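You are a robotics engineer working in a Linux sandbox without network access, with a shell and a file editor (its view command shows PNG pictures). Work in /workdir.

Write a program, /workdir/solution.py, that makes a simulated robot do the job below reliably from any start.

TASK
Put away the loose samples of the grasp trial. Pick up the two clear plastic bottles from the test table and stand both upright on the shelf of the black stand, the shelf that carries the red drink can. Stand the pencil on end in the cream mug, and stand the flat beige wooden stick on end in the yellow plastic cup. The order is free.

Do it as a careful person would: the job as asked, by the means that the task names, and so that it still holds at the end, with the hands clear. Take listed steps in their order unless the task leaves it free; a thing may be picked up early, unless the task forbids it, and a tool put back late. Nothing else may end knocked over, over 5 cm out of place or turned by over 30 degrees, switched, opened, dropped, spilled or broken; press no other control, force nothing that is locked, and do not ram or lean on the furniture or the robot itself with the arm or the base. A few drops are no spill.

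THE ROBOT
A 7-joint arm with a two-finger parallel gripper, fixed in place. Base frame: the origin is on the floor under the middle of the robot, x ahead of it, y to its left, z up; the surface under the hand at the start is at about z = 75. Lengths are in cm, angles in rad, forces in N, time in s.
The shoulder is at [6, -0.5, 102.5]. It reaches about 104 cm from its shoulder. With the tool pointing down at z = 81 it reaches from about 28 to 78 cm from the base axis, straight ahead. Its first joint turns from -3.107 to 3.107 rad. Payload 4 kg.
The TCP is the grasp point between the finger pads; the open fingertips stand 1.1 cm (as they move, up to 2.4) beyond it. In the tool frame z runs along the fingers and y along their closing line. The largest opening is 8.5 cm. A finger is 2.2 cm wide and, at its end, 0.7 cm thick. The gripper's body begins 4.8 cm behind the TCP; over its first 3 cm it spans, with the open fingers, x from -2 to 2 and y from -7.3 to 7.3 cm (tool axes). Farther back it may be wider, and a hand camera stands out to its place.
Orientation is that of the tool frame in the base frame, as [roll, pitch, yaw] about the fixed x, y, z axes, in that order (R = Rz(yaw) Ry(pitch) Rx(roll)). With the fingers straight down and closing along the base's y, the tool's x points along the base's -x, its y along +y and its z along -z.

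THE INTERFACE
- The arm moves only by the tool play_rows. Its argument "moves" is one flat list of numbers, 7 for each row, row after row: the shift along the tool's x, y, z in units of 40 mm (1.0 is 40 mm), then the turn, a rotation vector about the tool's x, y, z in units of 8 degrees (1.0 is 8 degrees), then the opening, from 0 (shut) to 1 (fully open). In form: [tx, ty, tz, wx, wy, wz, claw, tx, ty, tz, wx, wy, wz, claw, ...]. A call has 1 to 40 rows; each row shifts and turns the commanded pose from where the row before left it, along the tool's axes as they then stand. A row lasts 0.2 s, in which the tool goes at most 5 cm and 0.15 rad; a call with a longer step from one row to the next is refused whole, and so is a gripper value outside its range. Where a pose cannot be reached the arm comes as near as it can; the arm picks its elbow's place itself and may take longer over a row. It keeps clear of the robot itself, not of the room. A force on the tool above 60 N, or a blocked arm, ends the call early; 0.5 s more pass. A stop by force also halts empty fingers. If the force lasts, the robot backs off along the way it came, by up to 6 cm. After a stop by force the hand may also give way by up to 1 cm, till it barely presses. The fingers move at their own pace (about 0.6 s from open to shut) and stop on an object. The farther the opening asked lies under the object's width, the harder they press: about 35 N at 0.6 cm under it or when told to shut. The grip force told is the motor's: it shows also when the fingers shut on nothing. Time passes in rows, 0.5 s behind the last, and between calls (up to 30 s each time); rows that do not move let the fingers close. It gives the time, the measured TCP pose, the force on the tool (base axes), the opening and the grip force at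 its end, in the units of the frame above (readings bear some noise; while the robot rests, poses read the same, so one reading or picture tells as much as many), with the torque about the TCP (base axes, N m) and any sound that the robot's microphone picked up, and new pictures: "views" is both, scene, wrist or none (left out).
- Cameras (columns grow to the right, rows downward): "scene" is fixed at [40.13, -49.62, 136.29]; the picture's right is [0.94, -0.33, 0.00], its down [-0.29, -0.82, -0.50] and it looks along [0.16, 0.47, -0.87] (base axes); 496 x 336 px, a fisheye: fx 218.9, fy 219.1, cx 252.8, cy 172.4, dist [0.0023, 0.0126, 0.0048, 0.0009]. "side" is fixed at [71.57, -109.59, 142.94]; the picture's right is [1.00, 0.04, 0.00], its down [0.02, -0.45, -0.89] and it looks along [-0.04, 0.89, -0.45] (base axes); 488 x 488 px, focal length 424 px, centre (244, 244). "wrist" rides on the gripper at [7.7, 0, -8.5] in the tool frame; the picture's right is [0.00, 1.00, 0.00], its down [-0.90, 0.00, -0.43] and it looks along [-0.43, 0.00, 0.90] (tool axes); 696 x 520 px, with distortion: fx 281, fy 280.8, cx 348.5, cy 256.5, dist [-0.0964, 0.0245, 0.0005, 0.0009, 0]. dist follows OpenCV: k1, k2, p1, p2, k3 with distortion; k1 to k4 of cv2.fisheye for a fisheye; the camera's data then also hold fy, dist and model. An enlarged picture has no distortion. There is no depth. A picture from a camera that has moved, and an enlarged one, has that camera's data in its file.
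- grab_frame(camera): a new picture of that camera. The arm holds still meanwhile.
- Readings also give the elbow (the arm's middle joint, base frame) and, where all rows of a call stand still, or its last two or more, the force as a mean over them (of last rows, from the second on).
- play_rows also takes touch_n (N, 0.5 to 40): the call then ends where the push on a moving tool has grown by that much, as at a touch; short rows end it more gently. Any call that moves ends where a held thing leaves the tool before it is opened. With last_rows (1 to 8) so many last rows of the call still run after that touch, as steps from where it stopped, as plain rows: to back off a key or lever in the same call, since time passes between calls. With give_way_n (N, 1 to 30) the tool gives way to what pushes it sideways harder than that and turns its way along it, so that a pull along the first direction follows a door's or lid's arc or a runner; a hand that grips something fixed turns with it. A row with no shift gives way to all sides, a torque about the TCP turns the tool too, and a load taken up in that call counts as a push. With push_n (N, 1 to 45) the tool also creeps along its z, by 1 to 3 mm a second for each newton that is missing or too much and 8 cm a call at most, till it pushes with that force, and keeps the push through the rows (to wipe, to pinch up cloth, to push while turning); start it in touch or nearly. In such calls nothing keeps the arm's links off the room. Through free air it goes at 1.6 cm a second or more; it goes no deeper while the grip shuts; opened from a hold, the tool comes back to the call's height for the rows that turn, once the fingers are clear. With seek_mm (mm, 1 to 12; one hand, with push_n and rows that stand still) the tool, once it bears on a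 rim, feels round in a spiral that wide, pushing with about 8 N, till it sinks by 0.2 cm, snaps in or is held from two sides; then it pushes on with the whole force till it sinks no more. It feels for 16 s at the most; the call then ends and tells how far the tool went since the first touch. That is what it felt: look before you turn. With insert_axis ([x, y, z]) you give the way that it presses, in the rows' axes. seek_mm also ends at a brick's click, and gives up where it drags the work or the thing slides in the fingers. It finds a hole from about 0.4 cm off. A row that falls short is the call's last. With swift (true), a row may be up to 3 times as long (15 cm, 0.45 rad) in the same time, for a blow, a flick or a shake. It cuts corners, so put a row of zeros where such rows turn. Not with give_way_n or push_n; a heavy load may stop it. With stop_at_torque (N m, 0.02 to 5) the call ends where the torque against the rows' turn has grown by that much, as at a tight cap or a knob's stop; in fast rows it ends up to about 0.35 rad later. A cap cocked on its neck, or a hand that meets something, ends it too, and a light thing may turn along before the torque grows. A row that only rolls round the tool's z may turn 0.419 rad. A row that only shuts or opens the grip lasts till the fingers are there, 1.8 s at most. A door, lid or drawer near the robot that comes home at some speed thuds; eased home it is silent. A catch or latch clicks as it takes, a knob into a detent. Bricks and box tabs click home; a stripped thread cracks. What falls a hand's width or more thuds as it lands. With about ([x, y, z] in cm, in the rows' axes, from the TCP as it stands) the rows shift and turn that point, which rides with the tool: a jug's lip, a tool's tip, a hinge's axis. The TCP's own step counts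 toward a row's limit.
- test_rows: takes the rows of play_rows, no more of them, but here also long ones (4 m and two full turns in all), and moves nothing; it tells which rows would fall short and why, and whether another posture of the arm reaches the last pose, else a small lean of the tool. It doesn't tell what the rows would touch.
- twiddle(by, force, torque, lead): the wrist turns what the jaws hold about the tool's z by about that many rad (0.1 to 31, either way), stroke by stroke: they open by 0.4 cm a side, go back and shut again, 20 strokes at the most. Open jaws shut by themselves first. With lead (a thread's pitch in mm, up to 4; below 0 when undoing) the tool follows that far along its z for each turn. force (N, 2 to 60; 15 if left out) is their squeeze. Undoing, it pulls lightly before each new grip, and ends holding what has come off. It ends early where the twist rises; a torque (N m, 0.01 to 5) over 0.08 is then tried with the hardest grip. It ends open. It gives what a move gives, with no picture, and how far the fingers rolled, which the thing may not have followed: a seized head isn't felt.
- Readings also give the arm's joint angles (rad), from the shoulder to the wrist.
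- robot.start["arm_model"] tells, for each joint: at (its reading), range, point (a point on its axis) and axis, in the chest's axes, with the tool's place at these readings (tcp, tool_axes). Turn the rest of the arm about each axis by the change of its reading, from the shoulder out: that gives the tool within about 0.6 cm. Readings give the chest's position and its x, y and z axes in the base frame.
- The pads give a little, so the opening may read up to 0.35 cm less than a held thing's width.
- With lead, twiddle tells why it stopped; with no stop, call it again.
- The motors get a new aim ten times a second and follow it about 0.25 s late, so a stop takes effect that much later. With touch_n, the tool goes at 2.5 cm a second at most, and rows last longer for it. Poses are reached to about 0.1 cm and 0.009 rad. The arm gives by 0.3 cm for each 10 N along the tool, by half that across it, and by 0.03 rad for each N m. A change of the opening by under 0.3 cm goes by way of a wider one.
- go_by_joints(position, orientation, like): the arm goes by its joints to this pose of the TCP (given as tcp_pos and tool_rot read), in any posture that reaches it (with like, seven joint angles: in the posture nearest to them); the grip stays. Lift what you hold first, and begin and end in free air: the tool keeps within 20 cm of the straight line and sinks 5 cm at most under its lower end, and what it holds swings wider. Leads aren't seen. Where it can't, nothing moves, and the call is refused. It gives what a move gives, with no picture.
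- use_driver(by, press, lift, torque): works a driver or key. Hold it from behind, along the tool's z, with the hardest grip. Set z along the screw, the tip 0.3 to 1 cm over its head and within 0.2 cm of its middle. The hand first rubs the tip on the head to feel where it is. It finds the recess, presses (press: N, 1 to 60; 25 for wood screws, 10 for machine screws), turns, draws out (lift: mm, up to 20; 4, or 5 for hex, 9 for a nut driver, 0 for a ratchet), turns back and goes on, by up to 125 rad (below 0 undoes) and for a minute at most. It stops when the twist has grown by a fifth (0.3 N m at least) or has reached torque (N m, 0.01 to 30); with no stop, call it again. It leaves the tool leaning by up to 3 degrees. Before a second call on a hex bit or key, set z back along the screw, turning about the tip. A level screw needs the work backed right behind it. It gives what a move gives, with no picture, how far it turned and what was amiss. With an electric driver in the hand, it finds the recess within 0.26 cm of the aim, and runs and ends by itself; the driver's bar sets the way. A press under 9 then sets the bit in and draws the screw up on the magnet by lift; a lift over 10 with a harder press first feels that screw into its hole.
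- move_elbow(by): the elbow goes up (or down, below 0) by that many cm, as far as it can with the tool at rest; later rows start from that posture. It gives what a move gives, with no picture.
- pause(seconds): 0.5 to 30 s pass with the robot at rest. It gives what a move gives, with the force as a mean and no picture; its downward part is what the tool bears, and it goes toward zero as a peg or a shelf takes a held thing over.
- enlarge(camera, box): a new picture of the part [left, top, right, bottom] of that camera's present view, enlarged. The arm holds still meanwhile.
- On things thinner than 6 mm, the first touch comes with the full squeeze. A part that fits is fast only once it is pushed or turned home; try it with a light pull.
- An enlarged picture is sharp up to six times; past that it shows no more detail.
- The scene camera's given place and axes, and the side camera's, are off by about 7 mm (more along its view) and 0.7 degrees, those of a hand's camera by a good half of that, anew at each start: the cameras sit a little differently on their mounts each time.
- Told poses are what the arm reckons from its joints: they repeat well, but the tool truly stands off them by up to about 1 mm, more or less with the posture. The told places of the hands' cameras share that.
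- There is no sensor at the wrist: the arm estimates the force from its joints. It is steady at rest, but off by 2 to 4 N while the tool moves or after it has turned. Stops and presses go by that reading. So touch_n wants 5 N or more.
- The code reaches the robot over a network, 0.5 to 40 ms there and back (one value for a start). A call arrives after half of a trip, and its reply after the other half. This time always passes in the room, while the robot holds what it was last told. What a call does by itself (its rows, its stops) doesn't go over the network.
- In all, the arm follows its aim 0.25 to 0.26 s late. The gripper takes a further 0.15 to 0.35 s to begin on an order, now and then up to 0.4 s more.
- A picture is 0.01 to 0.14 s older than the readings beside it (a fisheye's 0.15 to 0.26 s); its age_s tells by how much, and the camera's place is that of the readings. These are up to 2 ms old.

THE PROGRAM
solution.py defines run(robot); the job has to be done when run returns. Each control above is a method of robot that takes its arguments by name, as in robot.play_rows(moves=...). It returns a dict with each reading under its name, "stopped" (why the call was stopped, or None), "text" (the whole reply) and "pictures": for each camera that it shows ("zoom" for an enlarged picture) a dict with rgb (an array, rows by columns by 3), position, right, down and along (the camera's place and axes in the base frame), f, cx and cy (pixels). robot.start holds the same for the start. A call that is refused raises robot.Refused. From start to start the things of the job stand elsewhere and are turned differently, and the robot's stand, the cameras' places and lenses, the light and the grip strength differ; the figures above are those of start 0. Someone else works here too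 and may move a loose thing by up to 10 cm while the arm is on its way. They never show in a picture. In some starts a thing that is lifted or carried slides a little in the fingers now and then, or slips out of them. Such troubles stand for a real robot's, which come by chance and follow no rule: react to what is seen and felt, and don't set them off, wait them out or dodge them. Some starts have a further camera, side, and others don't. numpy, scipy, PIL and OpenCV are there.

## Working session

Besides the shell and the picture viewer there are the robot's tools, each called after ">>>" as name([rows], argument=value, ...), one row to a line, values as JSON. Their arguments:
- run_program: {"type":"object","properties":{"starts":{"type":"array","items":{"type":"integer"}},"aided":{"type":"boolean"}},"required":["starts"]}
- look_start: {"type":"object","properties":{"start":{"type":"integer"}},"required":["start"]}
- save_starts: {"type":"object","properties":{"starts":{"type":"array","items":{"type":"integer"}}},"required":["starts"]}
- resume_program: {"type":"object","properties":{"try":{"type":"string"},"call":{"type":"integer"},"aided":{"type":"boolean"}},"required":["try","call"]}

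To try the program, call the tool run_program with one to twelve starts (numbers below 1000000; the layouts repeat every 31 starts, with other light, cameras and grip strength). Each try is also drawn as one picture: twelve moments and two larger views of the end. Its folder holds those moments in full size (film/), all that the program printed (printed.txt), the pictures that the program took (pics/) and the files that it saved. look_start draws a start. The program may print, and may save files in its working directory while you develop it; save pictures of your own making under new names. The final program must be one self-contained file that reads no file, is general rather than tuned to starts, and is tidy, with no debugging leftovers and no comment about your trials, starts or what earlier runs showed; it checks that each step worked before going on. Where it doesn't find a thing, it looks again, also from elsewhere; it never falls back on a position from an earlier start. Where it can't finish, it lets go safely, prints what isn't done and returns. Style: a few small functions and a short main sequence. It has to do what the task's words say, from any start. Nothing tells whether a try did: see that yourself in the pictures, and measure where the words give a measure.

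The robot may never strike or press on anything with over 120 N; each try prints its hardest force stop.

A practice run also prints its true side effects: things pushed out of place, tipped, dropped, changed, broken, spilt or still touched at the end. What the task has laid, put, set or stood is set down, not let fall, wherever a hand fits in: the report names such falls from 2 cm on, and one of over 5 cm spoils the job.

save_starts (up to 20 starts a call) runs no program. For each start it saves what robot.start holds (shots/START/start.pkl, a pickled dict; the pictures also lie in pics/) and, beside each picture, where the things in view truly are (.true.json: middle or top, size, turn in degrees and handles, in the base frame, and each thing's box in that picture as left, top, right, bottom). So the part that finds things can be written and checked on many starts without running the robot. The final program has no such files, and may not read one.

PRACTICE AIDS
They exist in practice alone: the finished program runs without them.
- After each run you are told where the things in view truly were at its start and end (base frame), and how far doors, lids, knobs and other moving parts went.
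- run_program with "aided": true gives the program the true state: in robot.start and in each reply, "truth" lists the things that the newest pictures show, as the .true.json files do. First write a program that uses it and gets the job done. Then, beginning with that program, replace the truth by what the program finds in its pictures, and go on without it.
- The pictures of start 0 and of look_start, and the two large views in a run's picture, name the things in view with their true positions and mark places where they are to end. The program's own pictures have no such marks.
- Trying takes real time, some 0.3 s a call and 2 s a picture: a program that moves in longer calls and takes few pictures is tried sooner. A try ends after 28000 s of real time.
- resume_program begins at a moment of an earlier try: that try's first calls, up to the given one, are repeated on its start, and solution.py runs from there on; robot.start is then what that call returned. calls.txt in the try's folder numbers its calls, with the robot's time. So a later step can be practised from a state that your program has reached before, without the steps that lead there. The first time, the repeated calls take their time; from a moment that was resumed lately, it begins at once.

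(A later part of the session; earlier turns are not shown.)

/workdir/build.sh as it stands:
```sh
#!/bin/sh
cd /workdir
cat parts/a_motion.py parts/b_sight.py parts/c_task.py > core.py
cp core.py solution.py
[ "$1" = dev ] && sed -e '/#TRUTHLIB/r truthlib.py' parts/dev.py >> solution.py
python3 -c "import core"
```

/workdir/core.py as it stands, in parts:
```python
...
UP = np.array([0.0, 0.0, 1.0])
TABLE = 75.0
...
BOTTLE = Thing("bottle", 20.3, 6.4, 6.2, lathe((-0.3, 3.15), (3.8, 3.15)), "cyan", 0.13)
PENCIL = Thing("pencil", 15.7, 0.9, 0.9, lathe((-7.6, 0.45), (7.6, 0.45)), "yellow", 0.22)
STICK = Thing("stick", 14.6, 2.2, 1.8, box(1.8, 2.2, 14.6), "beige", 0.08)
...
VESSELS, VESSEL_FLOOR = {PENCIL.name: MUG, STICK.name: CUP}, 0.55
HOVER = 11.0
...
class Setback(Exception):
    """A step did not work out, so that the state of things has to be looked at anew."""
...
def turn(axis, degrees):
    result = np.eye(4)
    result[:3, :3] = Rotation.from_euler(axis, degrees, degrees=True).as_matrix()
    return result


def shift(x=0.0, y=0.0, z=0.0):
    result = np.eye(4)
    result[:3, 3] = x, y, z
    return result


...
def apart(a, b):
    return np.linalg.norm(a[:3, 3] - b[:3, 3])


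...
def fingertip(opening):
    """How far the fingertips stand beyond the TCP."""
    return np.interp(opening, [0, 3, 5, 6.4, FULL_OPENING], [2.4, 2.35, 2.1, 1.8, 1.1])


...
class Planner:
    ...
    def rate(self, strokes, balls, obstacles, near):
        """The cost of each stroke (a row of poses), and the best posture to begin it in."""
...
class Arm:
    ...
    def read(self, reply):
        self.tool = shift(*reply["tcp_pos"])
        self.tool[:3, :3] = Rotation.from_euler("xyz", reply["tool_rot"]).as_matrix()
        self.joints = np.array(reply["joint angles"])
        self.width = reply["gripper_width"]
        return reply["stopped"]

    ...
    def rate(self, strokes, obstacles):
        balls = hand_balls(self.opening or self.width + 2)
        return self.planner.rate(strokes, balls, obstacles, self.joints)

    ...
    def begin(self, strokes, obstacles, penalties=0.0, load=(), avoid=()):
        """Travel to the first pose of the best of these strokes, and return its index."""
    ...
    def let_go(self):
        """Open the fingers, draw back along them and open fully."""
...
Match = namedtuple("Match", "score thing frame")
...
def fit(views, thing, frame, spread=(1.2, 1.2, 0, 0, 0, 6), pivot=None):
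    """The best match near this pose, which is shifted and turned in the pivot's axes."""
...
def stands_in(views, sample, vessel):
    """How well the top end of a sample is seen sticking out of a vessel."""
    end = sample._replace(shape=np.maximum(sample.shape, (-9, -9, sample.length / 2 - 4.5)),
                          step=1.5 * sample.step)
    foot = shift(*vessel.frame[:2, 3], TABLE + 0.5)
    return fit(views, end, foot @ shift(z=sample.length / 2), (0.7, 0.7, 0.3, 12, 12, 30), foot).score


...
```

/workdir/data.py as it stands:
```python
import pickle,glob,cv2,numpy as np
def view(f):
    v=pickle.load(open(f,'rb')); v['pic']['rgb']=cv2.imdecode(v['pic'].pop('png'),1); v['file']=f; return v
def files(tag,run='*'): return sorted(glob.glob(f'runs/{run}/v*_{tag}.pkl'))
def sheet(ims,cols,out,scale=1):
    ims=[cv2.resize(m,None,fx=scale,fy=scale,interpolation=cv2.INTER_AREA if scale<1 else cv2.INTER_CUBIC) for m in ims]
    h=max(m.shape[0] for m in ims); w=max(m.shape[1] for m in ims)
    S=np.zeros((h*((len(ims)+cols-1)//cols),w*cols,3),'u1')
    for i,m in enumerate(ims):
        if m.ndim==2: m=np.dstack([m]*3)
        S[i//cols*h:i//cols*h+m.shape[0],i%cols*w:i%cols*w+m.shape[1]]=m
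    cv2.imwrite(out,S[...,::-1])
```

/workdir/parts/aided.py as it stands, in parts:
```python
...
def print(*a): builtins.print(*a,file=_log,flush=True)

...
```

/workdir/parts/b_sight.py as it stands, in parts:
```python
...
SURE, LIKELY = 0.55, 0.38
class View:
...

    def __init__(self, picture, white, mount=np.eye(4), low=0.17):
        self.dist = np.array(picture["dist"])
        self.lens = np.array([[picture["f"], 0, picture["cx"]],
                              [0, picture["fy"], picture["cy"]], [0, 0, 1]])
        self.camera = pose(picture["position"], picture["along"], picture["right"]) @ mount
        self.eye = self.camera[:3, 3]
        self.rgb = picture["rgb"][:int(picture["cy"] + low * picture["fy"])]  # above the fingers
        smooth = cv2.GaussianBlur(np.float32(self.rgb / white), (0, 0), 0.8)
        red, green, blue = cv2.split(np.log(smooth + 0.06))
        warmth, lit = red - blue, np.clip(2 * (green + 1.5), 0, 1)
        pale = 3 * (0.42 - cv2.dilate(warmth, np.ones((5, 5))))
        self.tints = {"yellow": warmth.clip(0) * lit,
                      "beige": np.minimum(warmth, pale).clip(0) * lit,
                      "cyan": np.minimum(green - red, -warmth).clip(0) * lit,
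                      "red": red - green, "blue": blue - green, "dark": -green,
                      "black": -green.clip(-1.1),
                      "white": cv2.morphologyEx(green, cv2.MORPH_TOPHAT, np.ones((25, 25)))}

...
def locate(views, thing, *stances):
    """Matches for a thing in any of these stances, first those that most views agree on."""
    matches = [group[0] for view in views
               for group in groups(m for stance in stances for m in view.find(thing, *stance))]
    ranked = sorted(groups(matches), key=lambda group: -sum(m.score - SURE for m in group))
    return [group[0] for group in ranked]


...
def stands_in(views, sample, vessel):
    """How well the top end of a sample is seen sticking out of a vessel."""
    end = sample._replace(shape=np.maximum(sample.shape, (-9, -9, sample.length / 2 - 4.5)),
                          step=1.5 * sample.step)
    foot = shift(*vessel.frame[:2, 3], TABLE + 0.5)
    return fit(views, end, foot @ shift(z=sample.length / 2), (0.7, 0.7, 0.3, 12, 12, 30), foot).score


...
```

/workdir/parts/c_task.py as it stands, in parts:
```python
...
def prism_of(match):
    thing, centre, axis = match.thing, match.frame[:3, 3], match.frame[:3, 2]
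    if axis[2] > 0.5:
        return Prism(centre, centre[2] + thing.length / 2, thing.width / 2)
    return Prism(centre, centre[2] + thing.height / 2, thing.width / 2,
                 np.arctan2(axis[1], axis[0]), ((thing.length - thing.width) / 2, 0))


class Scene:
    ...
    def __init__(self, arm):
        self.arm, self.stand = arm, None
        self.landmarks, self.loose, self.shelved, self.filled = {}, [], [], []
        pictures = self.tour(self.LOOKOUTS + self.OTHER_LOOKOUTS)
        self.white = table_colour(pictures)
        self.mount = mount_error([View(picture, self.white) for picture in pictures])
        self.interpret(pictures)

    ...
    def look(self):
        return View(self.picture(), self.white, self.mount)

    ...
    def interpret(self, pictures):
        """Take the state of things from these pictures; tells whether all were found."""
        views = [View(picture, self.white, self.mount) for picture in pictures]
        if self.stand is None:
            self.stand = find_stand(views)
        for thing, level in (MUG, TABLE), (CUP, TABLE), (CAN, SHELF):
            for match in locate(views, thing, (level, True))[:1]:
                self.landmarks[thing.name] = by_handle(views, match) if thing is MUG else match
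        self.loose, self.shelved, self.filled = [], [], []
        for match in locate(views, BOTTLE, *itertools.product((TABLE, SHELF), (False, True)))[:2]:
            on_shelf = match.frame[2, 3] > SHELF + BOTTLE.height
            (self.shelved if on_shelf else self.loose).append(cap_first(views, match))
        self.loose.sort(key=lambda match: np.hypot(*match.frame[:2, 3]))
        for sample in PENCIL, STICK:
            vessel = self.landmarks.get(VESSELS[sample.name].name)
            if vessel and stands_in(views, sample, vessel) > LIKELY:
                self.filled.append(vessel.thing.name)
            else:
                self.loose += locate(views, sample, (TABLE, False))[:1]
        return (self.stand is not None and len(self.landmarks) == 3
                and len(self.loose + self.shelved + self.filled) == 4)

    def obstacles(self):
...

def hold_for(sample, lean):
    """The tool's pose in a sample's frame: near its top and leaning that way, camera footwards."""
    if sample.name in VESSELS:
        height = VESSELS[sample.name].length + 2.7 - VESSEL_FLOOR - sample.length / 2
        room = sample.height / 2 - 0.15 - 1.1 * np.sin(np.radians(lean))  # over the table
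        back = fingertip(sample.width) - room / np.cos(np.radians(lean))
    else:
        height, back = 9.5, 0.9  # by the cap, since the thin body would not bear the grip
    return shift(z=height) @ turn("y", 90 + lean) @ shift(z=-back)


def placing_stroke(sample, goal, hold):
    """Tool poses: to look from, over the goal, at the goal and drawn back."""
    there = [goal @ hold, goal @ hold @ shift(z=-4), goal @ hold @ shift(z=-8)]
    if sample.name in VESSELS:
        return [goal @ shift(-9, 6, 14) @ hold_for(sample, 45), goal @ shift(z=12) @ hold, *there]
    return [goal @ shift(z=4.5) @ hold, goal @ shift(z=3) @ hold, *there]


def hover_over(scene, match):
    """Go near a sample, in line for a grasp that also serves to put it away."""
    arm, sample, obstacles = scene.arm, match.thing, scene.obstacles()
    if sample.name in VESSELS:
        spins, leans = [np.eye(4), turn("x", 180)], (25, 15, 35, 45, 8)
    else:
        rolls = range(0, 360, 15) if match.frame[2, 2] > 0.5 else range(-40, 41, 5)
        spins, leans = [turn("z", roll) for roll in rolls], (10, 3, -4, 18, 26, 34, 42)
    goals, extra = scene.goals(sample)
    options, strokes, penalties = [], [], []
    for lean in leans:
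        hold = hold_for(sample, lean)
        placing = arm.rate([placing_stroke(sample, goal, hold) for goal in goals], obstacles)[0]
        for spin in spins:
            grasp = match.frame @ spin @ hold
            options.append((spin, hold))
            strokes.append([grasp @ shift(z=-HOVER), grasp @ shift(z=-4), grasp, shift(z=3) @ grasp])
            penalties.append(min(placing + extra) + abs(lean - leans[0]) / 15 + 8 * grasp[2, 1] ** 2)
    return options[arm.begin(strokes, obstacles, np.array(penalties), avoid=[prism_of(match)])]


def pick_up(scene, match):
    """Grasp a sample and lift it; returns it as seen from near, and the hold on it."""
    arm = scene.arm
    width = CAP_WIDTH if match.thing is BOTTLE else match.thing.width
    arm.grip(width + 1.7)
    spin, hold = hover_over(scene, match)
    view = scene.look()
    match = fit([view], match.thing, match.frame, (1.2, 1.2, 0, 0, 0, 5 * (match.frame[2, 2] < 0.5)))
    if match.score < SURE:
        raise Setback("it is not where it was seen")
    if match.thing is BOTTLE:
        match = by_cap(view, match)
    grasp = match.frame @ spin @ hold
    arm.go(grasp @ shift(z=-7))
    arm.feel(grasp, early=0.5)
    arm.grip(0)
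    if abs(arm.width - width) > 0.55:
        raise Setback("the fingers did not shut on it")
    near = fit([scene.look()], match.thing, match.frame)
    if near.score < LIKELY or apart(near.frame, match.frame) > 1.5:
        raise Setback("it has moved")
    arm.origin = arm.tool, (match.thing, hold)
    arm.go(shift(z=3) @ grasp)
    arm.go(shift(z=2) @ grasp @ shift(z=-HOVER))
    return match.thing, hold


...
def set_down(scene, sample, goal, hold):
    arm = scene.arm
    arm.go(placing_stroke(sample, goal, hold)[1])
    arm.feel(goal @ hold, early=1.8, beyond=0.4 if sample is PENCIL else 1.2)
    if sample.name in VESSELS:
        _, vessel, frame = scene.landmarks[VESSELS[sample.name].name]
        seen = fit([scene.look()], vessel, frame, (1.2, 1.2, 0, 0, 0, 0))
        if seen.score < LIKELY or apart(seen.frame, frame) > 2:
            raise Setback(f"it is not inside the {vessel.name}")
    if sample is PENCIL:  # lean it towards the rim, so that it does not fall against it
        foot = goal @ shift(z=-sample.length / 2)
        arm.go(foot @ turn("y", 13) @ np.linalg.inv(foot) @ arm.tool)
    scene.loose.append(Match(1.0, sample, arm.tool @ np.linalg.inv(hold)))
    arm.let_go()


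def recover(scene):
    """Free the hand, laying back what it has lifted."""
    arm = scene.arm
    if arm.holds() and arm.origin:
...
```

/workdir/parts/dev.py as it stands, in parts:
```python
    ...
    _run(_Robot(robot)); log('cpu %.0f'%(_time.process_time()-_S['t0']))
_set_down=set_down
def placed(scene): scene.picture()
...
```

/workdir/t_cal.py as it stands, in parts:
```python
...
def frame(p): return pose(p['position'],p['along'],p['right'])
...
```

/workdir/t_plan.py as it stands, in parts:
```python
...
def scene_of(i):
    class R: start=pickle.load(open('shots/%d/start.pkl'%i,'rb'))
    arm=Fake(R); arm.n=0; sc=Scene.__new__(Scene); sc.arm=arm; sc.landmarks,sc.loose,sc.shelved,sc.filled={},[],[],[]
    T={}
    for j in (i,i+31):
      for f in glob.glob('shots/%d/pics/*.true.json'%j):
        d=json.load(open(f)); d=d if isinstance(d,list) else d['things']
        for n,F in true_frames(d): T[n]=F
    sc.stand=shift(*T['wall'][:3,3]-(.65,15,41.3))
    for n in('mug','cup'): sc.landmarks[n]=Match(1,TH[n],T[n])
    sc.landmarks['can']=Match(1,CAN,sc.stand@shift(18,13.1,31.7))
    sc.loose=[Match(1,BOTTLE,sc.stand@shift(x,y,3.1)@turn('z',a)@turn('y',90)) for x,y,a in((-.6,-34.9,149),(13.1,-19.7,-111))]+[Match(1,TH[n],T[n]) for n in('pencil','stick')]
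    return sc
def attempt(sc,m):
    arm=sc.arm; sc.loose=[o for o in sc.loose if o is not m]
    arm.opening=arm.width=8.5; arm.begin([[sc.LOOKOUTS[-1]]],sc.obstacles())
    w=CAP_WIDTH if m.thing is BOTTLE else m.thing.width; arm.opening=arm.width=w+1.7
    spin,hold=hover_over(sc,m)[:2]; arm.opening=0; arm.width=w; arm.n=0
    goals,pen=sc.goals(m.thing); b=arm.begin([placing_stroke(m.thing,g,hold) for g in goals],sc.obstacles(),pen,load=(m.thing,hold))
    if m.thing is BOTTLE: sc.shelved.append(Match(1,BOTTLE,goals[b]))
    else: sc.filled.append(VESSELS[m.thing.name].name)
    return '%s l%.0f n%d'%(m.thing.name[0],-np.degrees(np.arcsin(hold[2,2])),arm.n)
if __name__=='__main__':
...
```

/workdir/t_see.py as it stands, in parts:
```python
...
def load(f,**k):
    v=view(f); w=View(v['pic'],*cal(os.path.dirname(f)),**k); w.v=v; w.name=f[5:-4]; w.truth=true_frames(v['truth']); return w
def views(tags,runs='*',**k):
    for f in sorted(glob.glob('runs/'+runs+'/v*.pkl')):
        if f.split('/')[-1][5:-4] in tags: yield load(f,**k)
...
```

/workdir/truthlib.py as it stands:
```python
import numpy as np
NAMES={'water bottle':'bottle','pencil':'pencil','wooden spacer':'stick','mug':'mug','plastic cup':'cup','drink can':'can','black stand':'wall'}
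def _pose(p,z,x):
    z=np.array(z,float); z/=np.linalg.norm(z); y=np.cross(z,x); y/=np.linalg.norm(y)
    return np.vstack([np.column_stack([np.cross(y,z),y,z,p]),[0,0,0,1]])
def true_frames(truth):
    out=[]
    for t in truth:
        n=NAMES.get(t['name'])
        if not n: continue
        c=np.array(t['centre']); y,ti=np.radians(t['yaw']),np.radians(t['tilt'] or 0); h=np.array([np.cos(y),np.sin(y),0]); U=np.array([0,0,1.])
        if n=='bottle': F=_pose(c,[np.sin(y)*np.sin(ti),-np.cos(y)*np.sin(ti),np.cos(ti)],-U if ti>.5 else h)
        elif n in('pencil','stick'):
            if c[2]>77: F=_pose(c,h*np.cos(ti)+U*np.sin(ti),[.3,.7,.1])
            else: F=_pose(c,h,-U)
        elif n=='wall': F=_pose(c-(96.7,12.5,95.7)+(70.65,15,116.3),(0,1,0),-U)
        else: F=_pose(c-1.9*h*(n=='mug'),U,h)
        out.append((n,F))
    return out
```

View /workdir/pics/a.png

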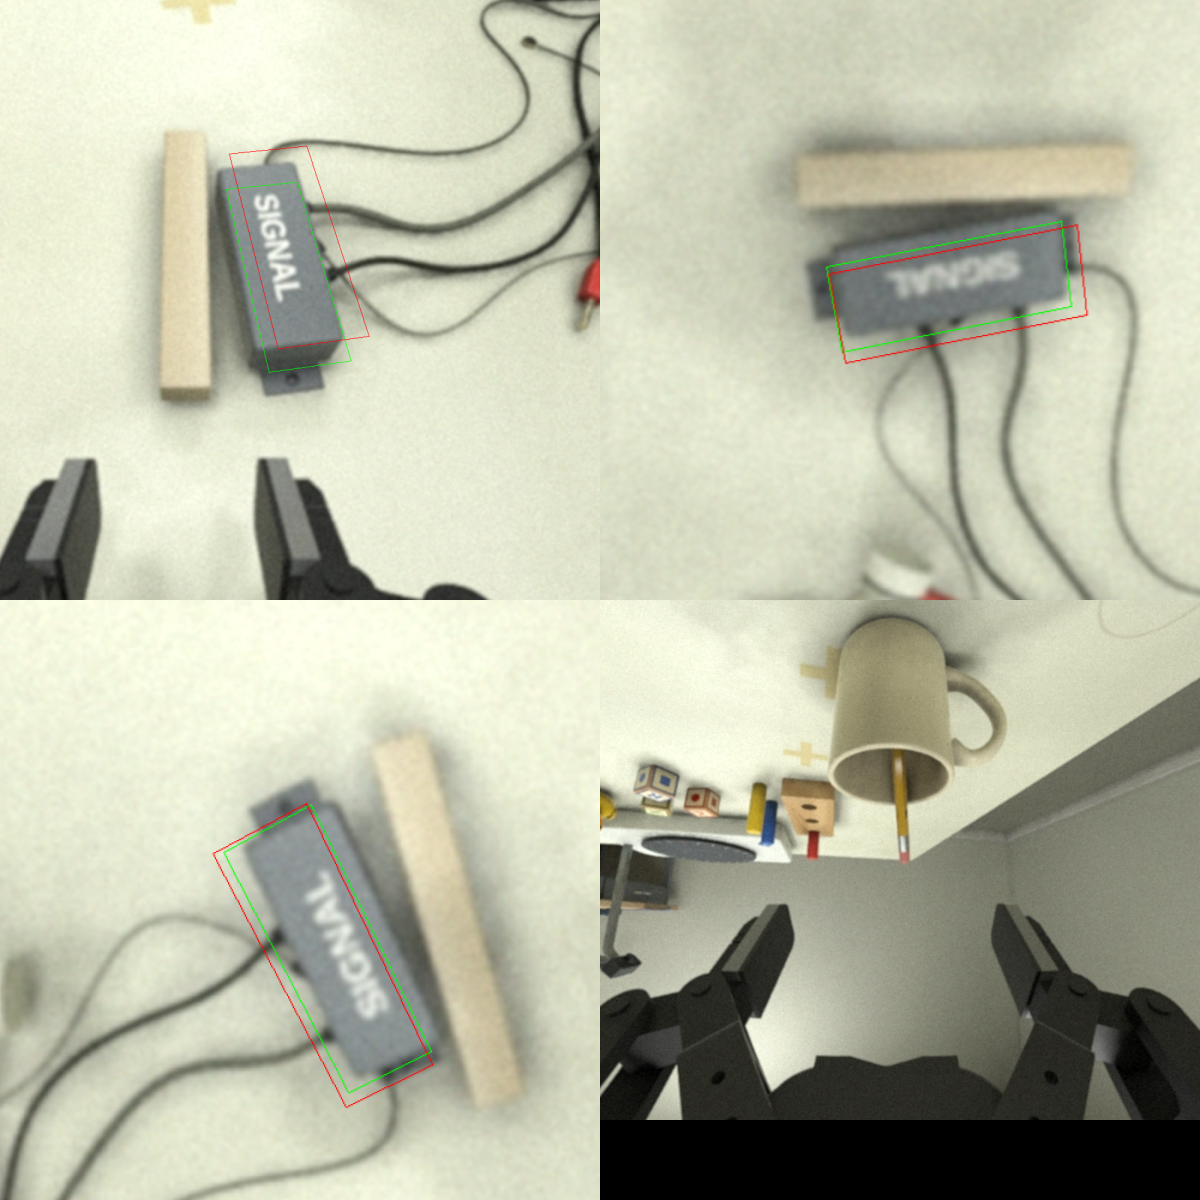

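```bash
cd /workdir && cat > t2.py <<'E'
from t_see import *
def s2(views,sample,vessel,lo=9,hi=13.3,ph=2.5,sp=(0.7,0.7,0.2,16,16,30),k=1.5):
    L=sample.length/2
    end=sample._replace(shape=sample.shape.clip((-9,-9,lo-L),(9,9,hi-L)),step=k*sample.step)
    foot=shift(*vessel.frame[:2,3],TABLE+.5)
    return fit(views,end,foot@shift(z=L),sp,foot@shift(z=ph)).score
for run in ['010_start2','012_start0','012_start28']:
    fs=sorted(glob.glob('runs/%s/v*.pkl'%run)); sets=[]
    for tag,g in itertools.groupby(fs,lambda f:f.split('/')[-1][5:-4]):
        g=list(g)
        if tag in('tour','placed'): sets.append((tag,g[:5]))
    for tag,g in sets:
        ws=[load(f) for f in g]; T=dict(x for w in ws for x in w.truth); out=[]
        for s in PENCIL,STICK:
            v=VESSELS[s.name]
            if v.name not in T: continue
            m=Match(1,v,T[v.name]); inn=s.name in T and T[s.name][2,3]>79
            out.append('%s %s %.2f %.2f %.2f %.2f'%(s.name,'IN ' if inn else 'out',stands_in(ws,s,m),s2(ws,s,m),s2(ws,s,m,9.8,14.6 if s is STICK else 13.5),s2(ws,s,m,8,14.6 if s is STICK else 13.5,k=2)))
        print(run,g[0][-16:],out)
E
python3 t2.py
```

```text
010_start2 t2/v001_tour.pkl ['pencil out 0.12 0.14 0.14 0.10', 'stick out 0.23 0.19 0.19 0.15']
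010_start2 t2/v013_tour.pkl ['pencil out 0.14 0.13 0.14 0.10', 'stick out 0.18 0.19 0.16 0.12']
010_start2 t2/v021_tour.pkl ['pencil out 0.14 0.14 0.15 0.10', 'stick out 0.21 0.20 0.18 0.13']
010_start2 t2/v028_tour.pkl ['pencil out 0.13 0.12 0.13 0.09', 'stick out 0.22 0.17 0.19 0.10']
010_start2 t2/v037_tour.pkl ['pencil IN  0.49 0.50 0.50 0.45', 'stick out 0.22 0.19 0.20 0.12']
010_start2 t2/v053_tour.pkl ['pencil IN  0.51 0.51 0.50 0.46', 'stick out 0.22 0.20 0.20 0.15']
010_start2 t2/v060_tour.pkl ['pencil IN  0.51 0.49 0.50 0.45', 'stick out 0.19 0.18 0.18 0.11']
010_start2 t2/v069_tour.pkl ['pencil IN  0.47 0.49 0.47 0.44', 'stick IN  0.59 0.51 0.60 0.52']
012_start0 t0/v001_tour.pkl ['pencil out 0.16 0.18 0.18 0.13', 'stick out 0.12 0.04 0.12 0.05']
012_start0 /v013_placed.pkl ['pencil out 0.00 0.00 0.00 0.00', 'stick out 0.00 0.00 0.00 0.00']
012_start0 t0/v014_tour.pkl ['pencil out 0.17 0.18 0.18 0.12', 'stick out 0.11 0.07 0.10 0.04']
012_start0 /v022_placed.pkl ['pencil out 0.00 0.00 0.00 0.00', 'stick out 0.00 0.00 0.00 0.00']
012_start0 t0/v023_tour.pkl ['pencil out 0.17 0.18 0.17 0.13', 'stick out 0.12 0.06 0.11 0.04']
012_start0 /v032_placed.pkl ['pencil IN  0.78 0.94 0.94 0.95', 'stick out 0.07 0.08 0.07 0.05']
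012_start0 t0/v033_tour.pkl ['pencil IN  0.28 0.69 0.31 0.61', 'stick out 0.10 0.06 0.11 0.05']
012_start0 /v062_placed.pkl ['pencil IN  0.57 0.56 0.63 0.39', 'stick IN  0.89 0.79 0.92 0.71']
012_start0 t0/v063_tour.pkl ['pencil IN  0.32 0.66 0.55 0.58', 'stick IN  0.55 0.51 0.55 0.44']
012_start28 28/v001_tour.pkl ['pencil out 0.10 0.12 0.12 0.09', 'stick out 0.11 0.10 0.10 0.06']
012_start28 /v013_placed.pkl ['pencil out 0.00 0.00 0.00 0.00', 'stick out 0.00 0.00 0.00 0.00']
012_start28 28/v014_tour.pkl ['pencil out 0.09 0.12 0.12 0.06', 'stick out 0.09 0.10 0.09 0.05']
012_start28 /v022_placed.pkl ['pencil out 0.00 0.00 0.00 0.00', 'stick out 0.00 0.00 0.00 0.00']
012_start28 28/v023_tour.pkl ['pencil out 0.12 0.11 0.14 0.08', 'stick out 0.08 0.09 0.09 0.05']
012_start28 28/v029_tour.pkl ['pencil out 0.09 0.11 0.11 0.07', 'stick out 0.11 0.12 0.09 0.05']
012_start28 /v038_placed.pkl ['pencil IN  0.73 0.94 0.91 0.80', 'stick out 0.00 0.00 0.00 0.00']
012_start28 28/v039_tour.pkl ['pencil IN  0.55 0.76 0.72 0.66', 'stick out 0.10 0.09 0.10 0.05']
012_start28 28/v045_tour.pkl ['pencil IN  0.53 0.73 0.66 0.63', 'stick out 0.11 0.12 0.10 0.07']
012_start28 28/v051_tour.pkl ['pencil IN  0.53 0.71 0.68 0.63', 'stick out 0.10 0.09 0.10 0.05']
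012_start28 28/v057_tour.pkl ['pencil IN  0.56 0.74 0.72 0.65', 'stick out 0.09 0.07 0.09 0.05']
012_start28 28/v063_tour.pkl ['pencil IN  0.56 0.76 0.73 0.63', 'stick out 0.11 0.08 0.12 0.06']
012_start28 28/v069_tour.pkl ['pencil IN  0.56 0.75 0.70 0.67', 'stick out 0.11 0.10 0.10 0.07']
```

```bash
cd /workdir && python3 - <<'E'
import re
def sub(f,a,b):
    s=open(f).read(); assert s.count(a)==1,(f,a,s.count(a)); open(f,'w').write(s.replace(a,b))
B='parts/b_sight.py'; C='parts/c_task.py'
sub(B,'''    """How well the top end of a sample is seen sticking out of a vessel."""
    end = sample._replace(shape=np.maximum(sample.shape, (-9, -9, sample.length / 2 - 4.5)),
                          step=1.5 * sample.step)
    foot = shift(*vessel.frame[:2, 3], TABLE + 0.5)
    return fit(views, end, foot @ shift(z=sample.length / 2), (0.7, 0.7, 0.3, 12, 12, 30), foot).score
''','''    """Whether the upper part of a sample is seen sticking out of a vessel."""
    shape = (sample.shape + UP * sample.length / 2).clip((-9, -9, 9), (9, 9, 13.4))
    part = sample._replace(shape=shape, step=1.5 * sample.step)
    foot = shift(*vessel.frame[:2, 3], TABLE + VESSEL_FLOOR)
    return fit(views, part, foot, (0.7, 0.7, 0.2, 16, 16, 30), foot @ shift(z=2.5)).score > LIKELY
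''')
sub(B,', mount=np.eye(4), low=0.17):',', mount=np.eye(4)):')
sub(B,'low * picture','0.17 * picture')
sub(C,'''        self.landmarks, self.loose, self.shelved, self.filled = {}, [], [], []
''','''        self.landmarks, self.loose, self.shelved, self.filled = {}, [], [], []
        self.tried = []
''')
sub(C,'''        self.loose, self.shelved, self.filled = [], [], []
''','''        self.loose, self.shelved = [], []
''')
sub(C,'''            vessel = self.landmarks.get(VESSELS[sample.name].name)
            if vessel and stands_in(views, sample, vessel) > LIKELY:
                self.filled.append(vessel.thing.name)
            else:
                self.loose += locate(views, sample, (TABLE, False))[:1]
        return (self.stand is not None and len(self.landmarks) == 3
                and len(self.loose + self.shelved + self.filled) == 4)
''','''            if not self.is_put_away(sample, views):
                self.loose += locate(views, sample, (TABLE, False))[:1]
        return (self.stand is not None and len(self.landmarks) == 3
                and len(self.loose + self.shelved + self.filled) == 4)

    def is_put_away(self, sample, views):
        """Whether the sample stands in its vessel, as seen before or in these views."""
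        name = VESSELS[sample.name].name
        if name in self.landmarks and name not in self.filled:
            if stands_in(views, sample, self.landmarks[name]):
                self.filled.append(name)
        return name in self.filled
''')
s=open(C).read()
a=s.index('def hold_for'); b=s.index('def placing_stroke')
s=s[:a]+'''def hold_for(sample, lean, higher=0.0):
    """The tool's pose in a sample's frame: near its top and leaning that way, camera footwards."""
    if sample.name in VESSELS:
        height = VESSELS[sample.name].length + 2.7 - VESSEL_FLOOR - sample.length / 2
        room = sample.height / 2 - 0.15 - 1.1 * np.sin(np.radians(lean))  # over the table
        back = fingertip(sample.width) - room / np.cos(np.radians(lean))
    else:
        height, back = 9.5, 0.9  # by the cap, since the thin body would not bear the grip
    return shift(z=height + higher) @ turn("y", 90 + lean) @ shift(z=-back)


'''+s[b:]
a=s.index('def hover_over'); b=s.index('def pick_up')
s=s[:a]+'''def ways_to_grasp(match):
    """Holds on a sample and changes of its frame that serve as well, each with a penalty."""
    if match.thing.name in VESSELS:
        holds = [(hold_for(match.thing, lean, higher), abs(lean - 25) / 15 + higher)
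                 for lean in (8, 15, 25, 35, 45) for higher in (0, 1.4)]
        spins = [(turn("x", end) @ shift(y=aside), 4 * abs(aside))
                 for end in (0, 180) for aside in (0, -0.4, 0.4)]
    else:
        holds = [(hold_for(BOTTLE, lean), abs(lean - 10) / 15) for lean in (-4, 3, 10, 18, 26, 34, 42)]
        rolls = range(0, 360, 15) if match.frame[2, 2] > 0.5 else range(-40, 41, 5)
        spins = [(turn("z", roll), 0) for roll in rolls]
    return holds, spins


def hover_over(scene, match):
    """Go near a sample, in line for a grasp that also serves to put it away."""
    arm, sample, obstacles = scene.arm, match.thing, scene.obstacles()
    holds, spins = ways_to_grasp(match)
    goals, goal_costs = scene.goals(sample)
    options, strokes, costs = [], [], []
    for hold, hold_cost in holds:
        placing = arm.rate([placing_stroke(sample, goal, hold) for goal in goals], obstacles)[0]
        for spin, spin_cost in spins:
            grasp = match.frame @ spin @ hold
            hover = grasp @ shift(z=-HOVER)
            options.append((spin, hold))
            strokes.append([hover, grasp @ shift(z=-4), grasp, shift(z=3) @ grasp])
            costs.append(min(placing + goal_costs) + hold_cost + spin_cost + 8 * grasp[2, 1] ** 2
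                         + 4 * sum(apart(hover, earlier) < 3 for earlier in scene.tried))
    best = arm.begin(strokes, obstacles, np.array(costs), avoid=[prism_of(match)])
    scene.tried.append(arm.tool)
    return options[best]


'''+s[b:]
s=s.replace('''    arm.let_go()


def recover''','''    arm.let_go()
    if sample.name in VESSELS and not scene.is_put_away(sample, [scene.look()]):
        raise Setback("it is not seen standing where it was put")


def recover''')
open(C,'w').write(s)
s=open('parts/dev.py').read()
s=s[:s.index('_set_down=set_down')]
open('parts/dev.py','w').write(s)
sub('t_plan.py','={},[],[],[]\n','={},[],[],[]; sc.tried=[]\n')
sub('t_plan.py',"'%s l%.0f n%d'%(m.thing.name[0],-np.degrees(np.arcsin(hold[2,2])),arm.n)","'%s l%.0f z%.1f a%.1f n%d'%(m.thing.name[0],-np.degrees(np.arcsin(hold[2,2])),hold[2,3],spin[1,3],arm.n)")
E
./build.sh dev; (python3 t_plan.py 0 > o0.txt & python3 t_plan.py 1 > o1.txt; wait); cat o0.txt o1.txt
```

```text
0 ['b l10 z9.7 a0.0 n4', 'b l10 z9.7 a0.0 n4', 'p l25 z6.3 a0.0 n2', 's l25 z7.1 a0.0 n2'] 6s
2 ['b l18 z9.8 a0.0 n4', 'b l3 z9.5 a0.0 n4', 'p l25 z6.3 a0.4 n2', 's l8 z6.5 a0.0 n3'] 5s
4 ['b l10 z9.7 a0.0 n4', 'b l10 z9.7 a0.0 n4', 'p l25 z6.3 a0.0 n3', 's l25 z5.7 a0.0 n2'] 6s
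6 ['b l10 z9.7 a0.0 n4', 'b l10 z9.7 a0.0 n4', 'p l8 z4.1 a-0.4 n2', 's l25 z7.1 a0.0 n2'] 6s
8 ['b l3 z9.5 a0.0 n4', 'b l10 z9.7 a0.0 n4', 'p l25 z6.3 a0.0 n2', 's l25 z7.1 a0.0 n2'] 6s
10 ['b l3 z9.5 a0.0 n3', 'b l10 z9.7 a0.0 n4', 'p l35 z6.8 a0.0 n3', 's l25 z7.1 a0.0 n2'] 5s
12 ['b l3 z9.5 a0.0 n4', 'b l10 z9.7 a0.0 n4', 'p l25 z6.3 a0.0 n3', 's l25 z7.1 a0.0 n4'] 6s
14 ['b l10 z9.7 a0.0 n4', 'b l10 z9.7 a0.0 n4', 'p l15 z5.8 a0.0 n2', 's l25 z7.1 a0.0 n2'] 6s
16 ['b l10 z9.7 a0.0 n4', 'b l10 z9.7 a0.0 n4', 'p l25 z6.3 a0.0 n3', 's l25 z7.1 a0.0 n2'] 6s
18 ['b l10 z9.7 a0.0 n4', 'b l10 z9.7 a0.0 n4', 'p l15 z5.8 a0.0 n2', 's l25 z7.1 a0.0 n3'] 6s
20 ['b l10 z9.7 a0.0 n4', 'b l10 z9.7 a0.0 n4', 'p l25 z6.3 a0.0 n3', 's l8 z6.5 a0.0 n3'] 6s
22 ['b l10 z9.7 a0.0 n4', 'b l10 z9.7 a0.0 n4', 'p l25 z6.3 a0.0 n2', 's l25 z7.1 a0.0 n3'] 6s
24 ['b l10 z9.7 a0.0 n4', 'b l10 z9.7 a0.0 n4', 'p l8 z5.5 a0.0 n2', 's l25 z7.1 a0.0 n3'] 6s
26 ['b l3 z9.5 a0.0 n4', 'b l10 z9.7 a0.0 n4', 'p l8 z5.5 a0.0 n1', 's l25 z7.1 a0.0 n4'] 6s
28 ['b l10 z9.7 a0.0 n4', 'b l10 z9.7 a0.0 n4', 'p l25 z6.3 a0.0 n2', 's l45 z7.9 a-0.4 n3'] 5s
30 ['b l18 z9.8 a0.0 n4', 'b l3 z9.5 a0.0 n4', 'p l25 z6.3 a0.0 n3', 's l25 z7.1 a0.0 n2'] 5s
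1 ['b l10 z9.7 a0.0 n4', 'b l10 z9.7 a0.0 n4', 'p l25 z6.3 a0.0 n1', 's l25 z7.1 a0.0 n3'] 6s
3 ['b l10 z9.7 a0.0 n4', 'b l10 z9.7 a0.0 n4', 'p l25 z6.3 a0.0 n3', 's l15 z6.7 a0.0 n3'] 6s
5 ['b l3 z9.5 a0.0 n4', 'b l10 z9.7 a0.0 n4', 'p l25 z6.3 a0.0 n2', 's l25 z7.1 a0.0 n4'] 5s
7 ['b l3 z9.5 a0.0 n4', 'b l10 z9.7 a0.0 n4', 'p l25 z6.3 a0.0 n3', 's l25 z7.1 a0.0 n3'] 5s
9 ['b l3 z9.5 a0.0 n4', 'b l10 z9.7 a0.0 n4', 'p l25 z6.3 a0.0 n4', 's l15 z6.7 a0.0 n2'] 6s
11 ['b l10 z9.7 a0.0 n4', 'b l10 z9.7 a0.0 n4', 'p l25 z6.3 a0.0 n2', 's l25 z7.1 a0.0 n3'] 6s
13 ['b l18 z9.8 a0.0 n4', 'b l3 z9.5 a0.0 n4', 'p l25 z6.3 a0.0 n2', 's l25 z7.1 a0.0 n2'] 5s
15 ['b l10 z9.7 a0.0 n4', 'b l10 z9.7 a0.0 n4', 'p l25 z6.3 a0.0 n2', 's l25 z7.1 a0.0 n4'] 6s
17 ['b l10 z9.7 a0.0 n3', 'b l10 z9.7 a0.0 n4', 'p l25 z6.3 a0.0 n3', 's l25 z7.1 a0.0 n3'] 5s
19 ['b l3 z9.5 a0.0 n3', 'b l10 z9.7 a0.0 n4', 'p l25 z6.3 a0.0 n2', 's l25 z7.1 a0.0 n3'] 5s
21 ['b l10 z9.7 a0.0 n4', 'b l10 z9.7 a0.0 n4', 'p l25 z6.3 a0.0 n2', 's l25 z7.1 a0.0 n3'] 6s
23 ['b l18 z9.8 a0.0 n4', 'b l3 z9.5 a0.0 n4', 'p l25 z6.3 a0.0 n3', 's l25 z7.1 a0.0 n2'] 6s
25 ['b l18 z9.8 a0.0 n4', 'b l3 z9.5 a0.0 n4', 'p l25 z6.3 a0.0 n3', 's l25 z7.1 a0.0 n2'] 6s
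27 ['b l3 z9.5 a0.0 n4', 'b l10 z9.7 a0.0 n4', 'p l25 z6.3 a0.0 n3', 's l25 z7.1 a0.0 n3'] 6s
29 ['b l18 z9.8 a0.0 n4', 'b l3 z9.5 a0.0 n4', 'p l25 z6.3 a0.0 n2', 's l25 z7.1 a0.0 n2'] 5s
```

```bash
cd /workdir && sed -i 's|abs(lean - 25) / 15 + higher)|abs(lean - 25) / 15 + 4 * higher)|; s|shift(y=aside), 4 \* abs(aside))|shift(y=aside), 5 * abs(aside))|' parts/c_task.py && ./build.sh dev; (python3 t_plan.py 0 > o0.txt & python3 t_plan.py 1 > o1.txt; wait); cat o0.txt o1.txt | cut -d, -f3,4 | paste - -
```

```text
 'p l25 z4.9 a0.0 n2', 's l25 z5.7 a0.0 n3'] 6s	 'p l35 z5.4 a0.4 n2', 's l25 z5.7 a0.0 n2'] 5s
 'p l25 z4.9 a0.0 n3', 's l25 z5.7 a0.0 n2'] 6s	 'p l8 z4.1 a-0.4 n2', 's l25 z5.7 a0.0 n2'] 5s
 'p l25 z4.9 a0.0 n2', 's l25 z5.7 a0.0 n2'] 6s	 'p l35 z5.4 a0.0 n3', 's l25 z5.7 a0.0 n2'] 5s
 'p l25 z4.9 a0.0 n3', 's l25 z5.7 a0.0 n4'] 5s	 'p l25 z4.9 a0.0 n3', 's l25 z5.7 a0.0 n2'] 6s
 'p l25 z4.9 a0.0 n3', 's l25 z5.7 a0.0 n2'] 6s	 'p l15 z4.4 a0.0 n2', 's l25 z5.7 a0.0 n3'] 5s
 'p l25 z4.9 a0.0 n2', 's l15 z5.3 a0.0 n3'] 5s	 'p l25 z4.9 a0.0 n2', 's l25 z5.7 a0.0 n3'] 5s
 'p l8 z4.1 a0.0 n2', 's l25 z5.7 a0.0 n3'] 5s	 'p l15 z4.4 a0.0 n2', 's l25 z5.7 a0.0 n4'] 5s
 'p l25 z4.9 a0.0 n2', 's l45 z7.9 a-0.4 n3'] 5s	 'p l25 z4.9 a0.0 n3', 's l25 z5.7 a0.0 n2'] 5s
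 'p l25 z4.9 a0.0 n2', 's l25 z5.7 a0.0 n3'] 6s	 'p l25 z4.9 a0.0 n3', 's l25 z5.7 a0.0 n3'] 6s
 'p l25 z4.9 a0.0 n2', 's l25 z5.7 a0.0 n3'] 6s	 'p l25 z4.9 a0.0 n3', 's l25 z5.7 a0.0 n3'] 6s
 'p l25 z4.9 a0.0 n3', 's l25 z5.7 a0.0 n2'] 6s	 'p l25 z4.9 a0.0 n2', 's l25 z5.7 a0.0 n3'] 6s
 'p l25 z4.9 a0.0 n2', 's l25 z5.7 a0.0 n2'] 5s	 'p l25 z4.9 a0.0 n2', 's l25 z5.7 a0.0 n3'] 6s
 'p l25 z4.9 a0.0 n3', 's l25 z5.7 a0.0 n3'] 5s	 'p l35 z5.4 a0.0 n3', 's l25 z5.7 a0.0 n3'] 5s
 'p l25 z4.9 a0.0 n2', 's l25 z5.7 a0.0 n3'] 5s	 'p l25 z4.9 a0.0 n3', 's l25 z5.7 a0.0 n2'] 5s
 'p l25 z4.9 a0.0 n3', 's l25 z5.7 a0.0 n2'] 5s	 'p l25 z4.9 a0.0 n3', 's l25 z5.7 a0.0 n3'] 5s
 'p l35 z5.4 a0.0 n2', 's l25 z5.7 a0.0 n2'] 5s	
```

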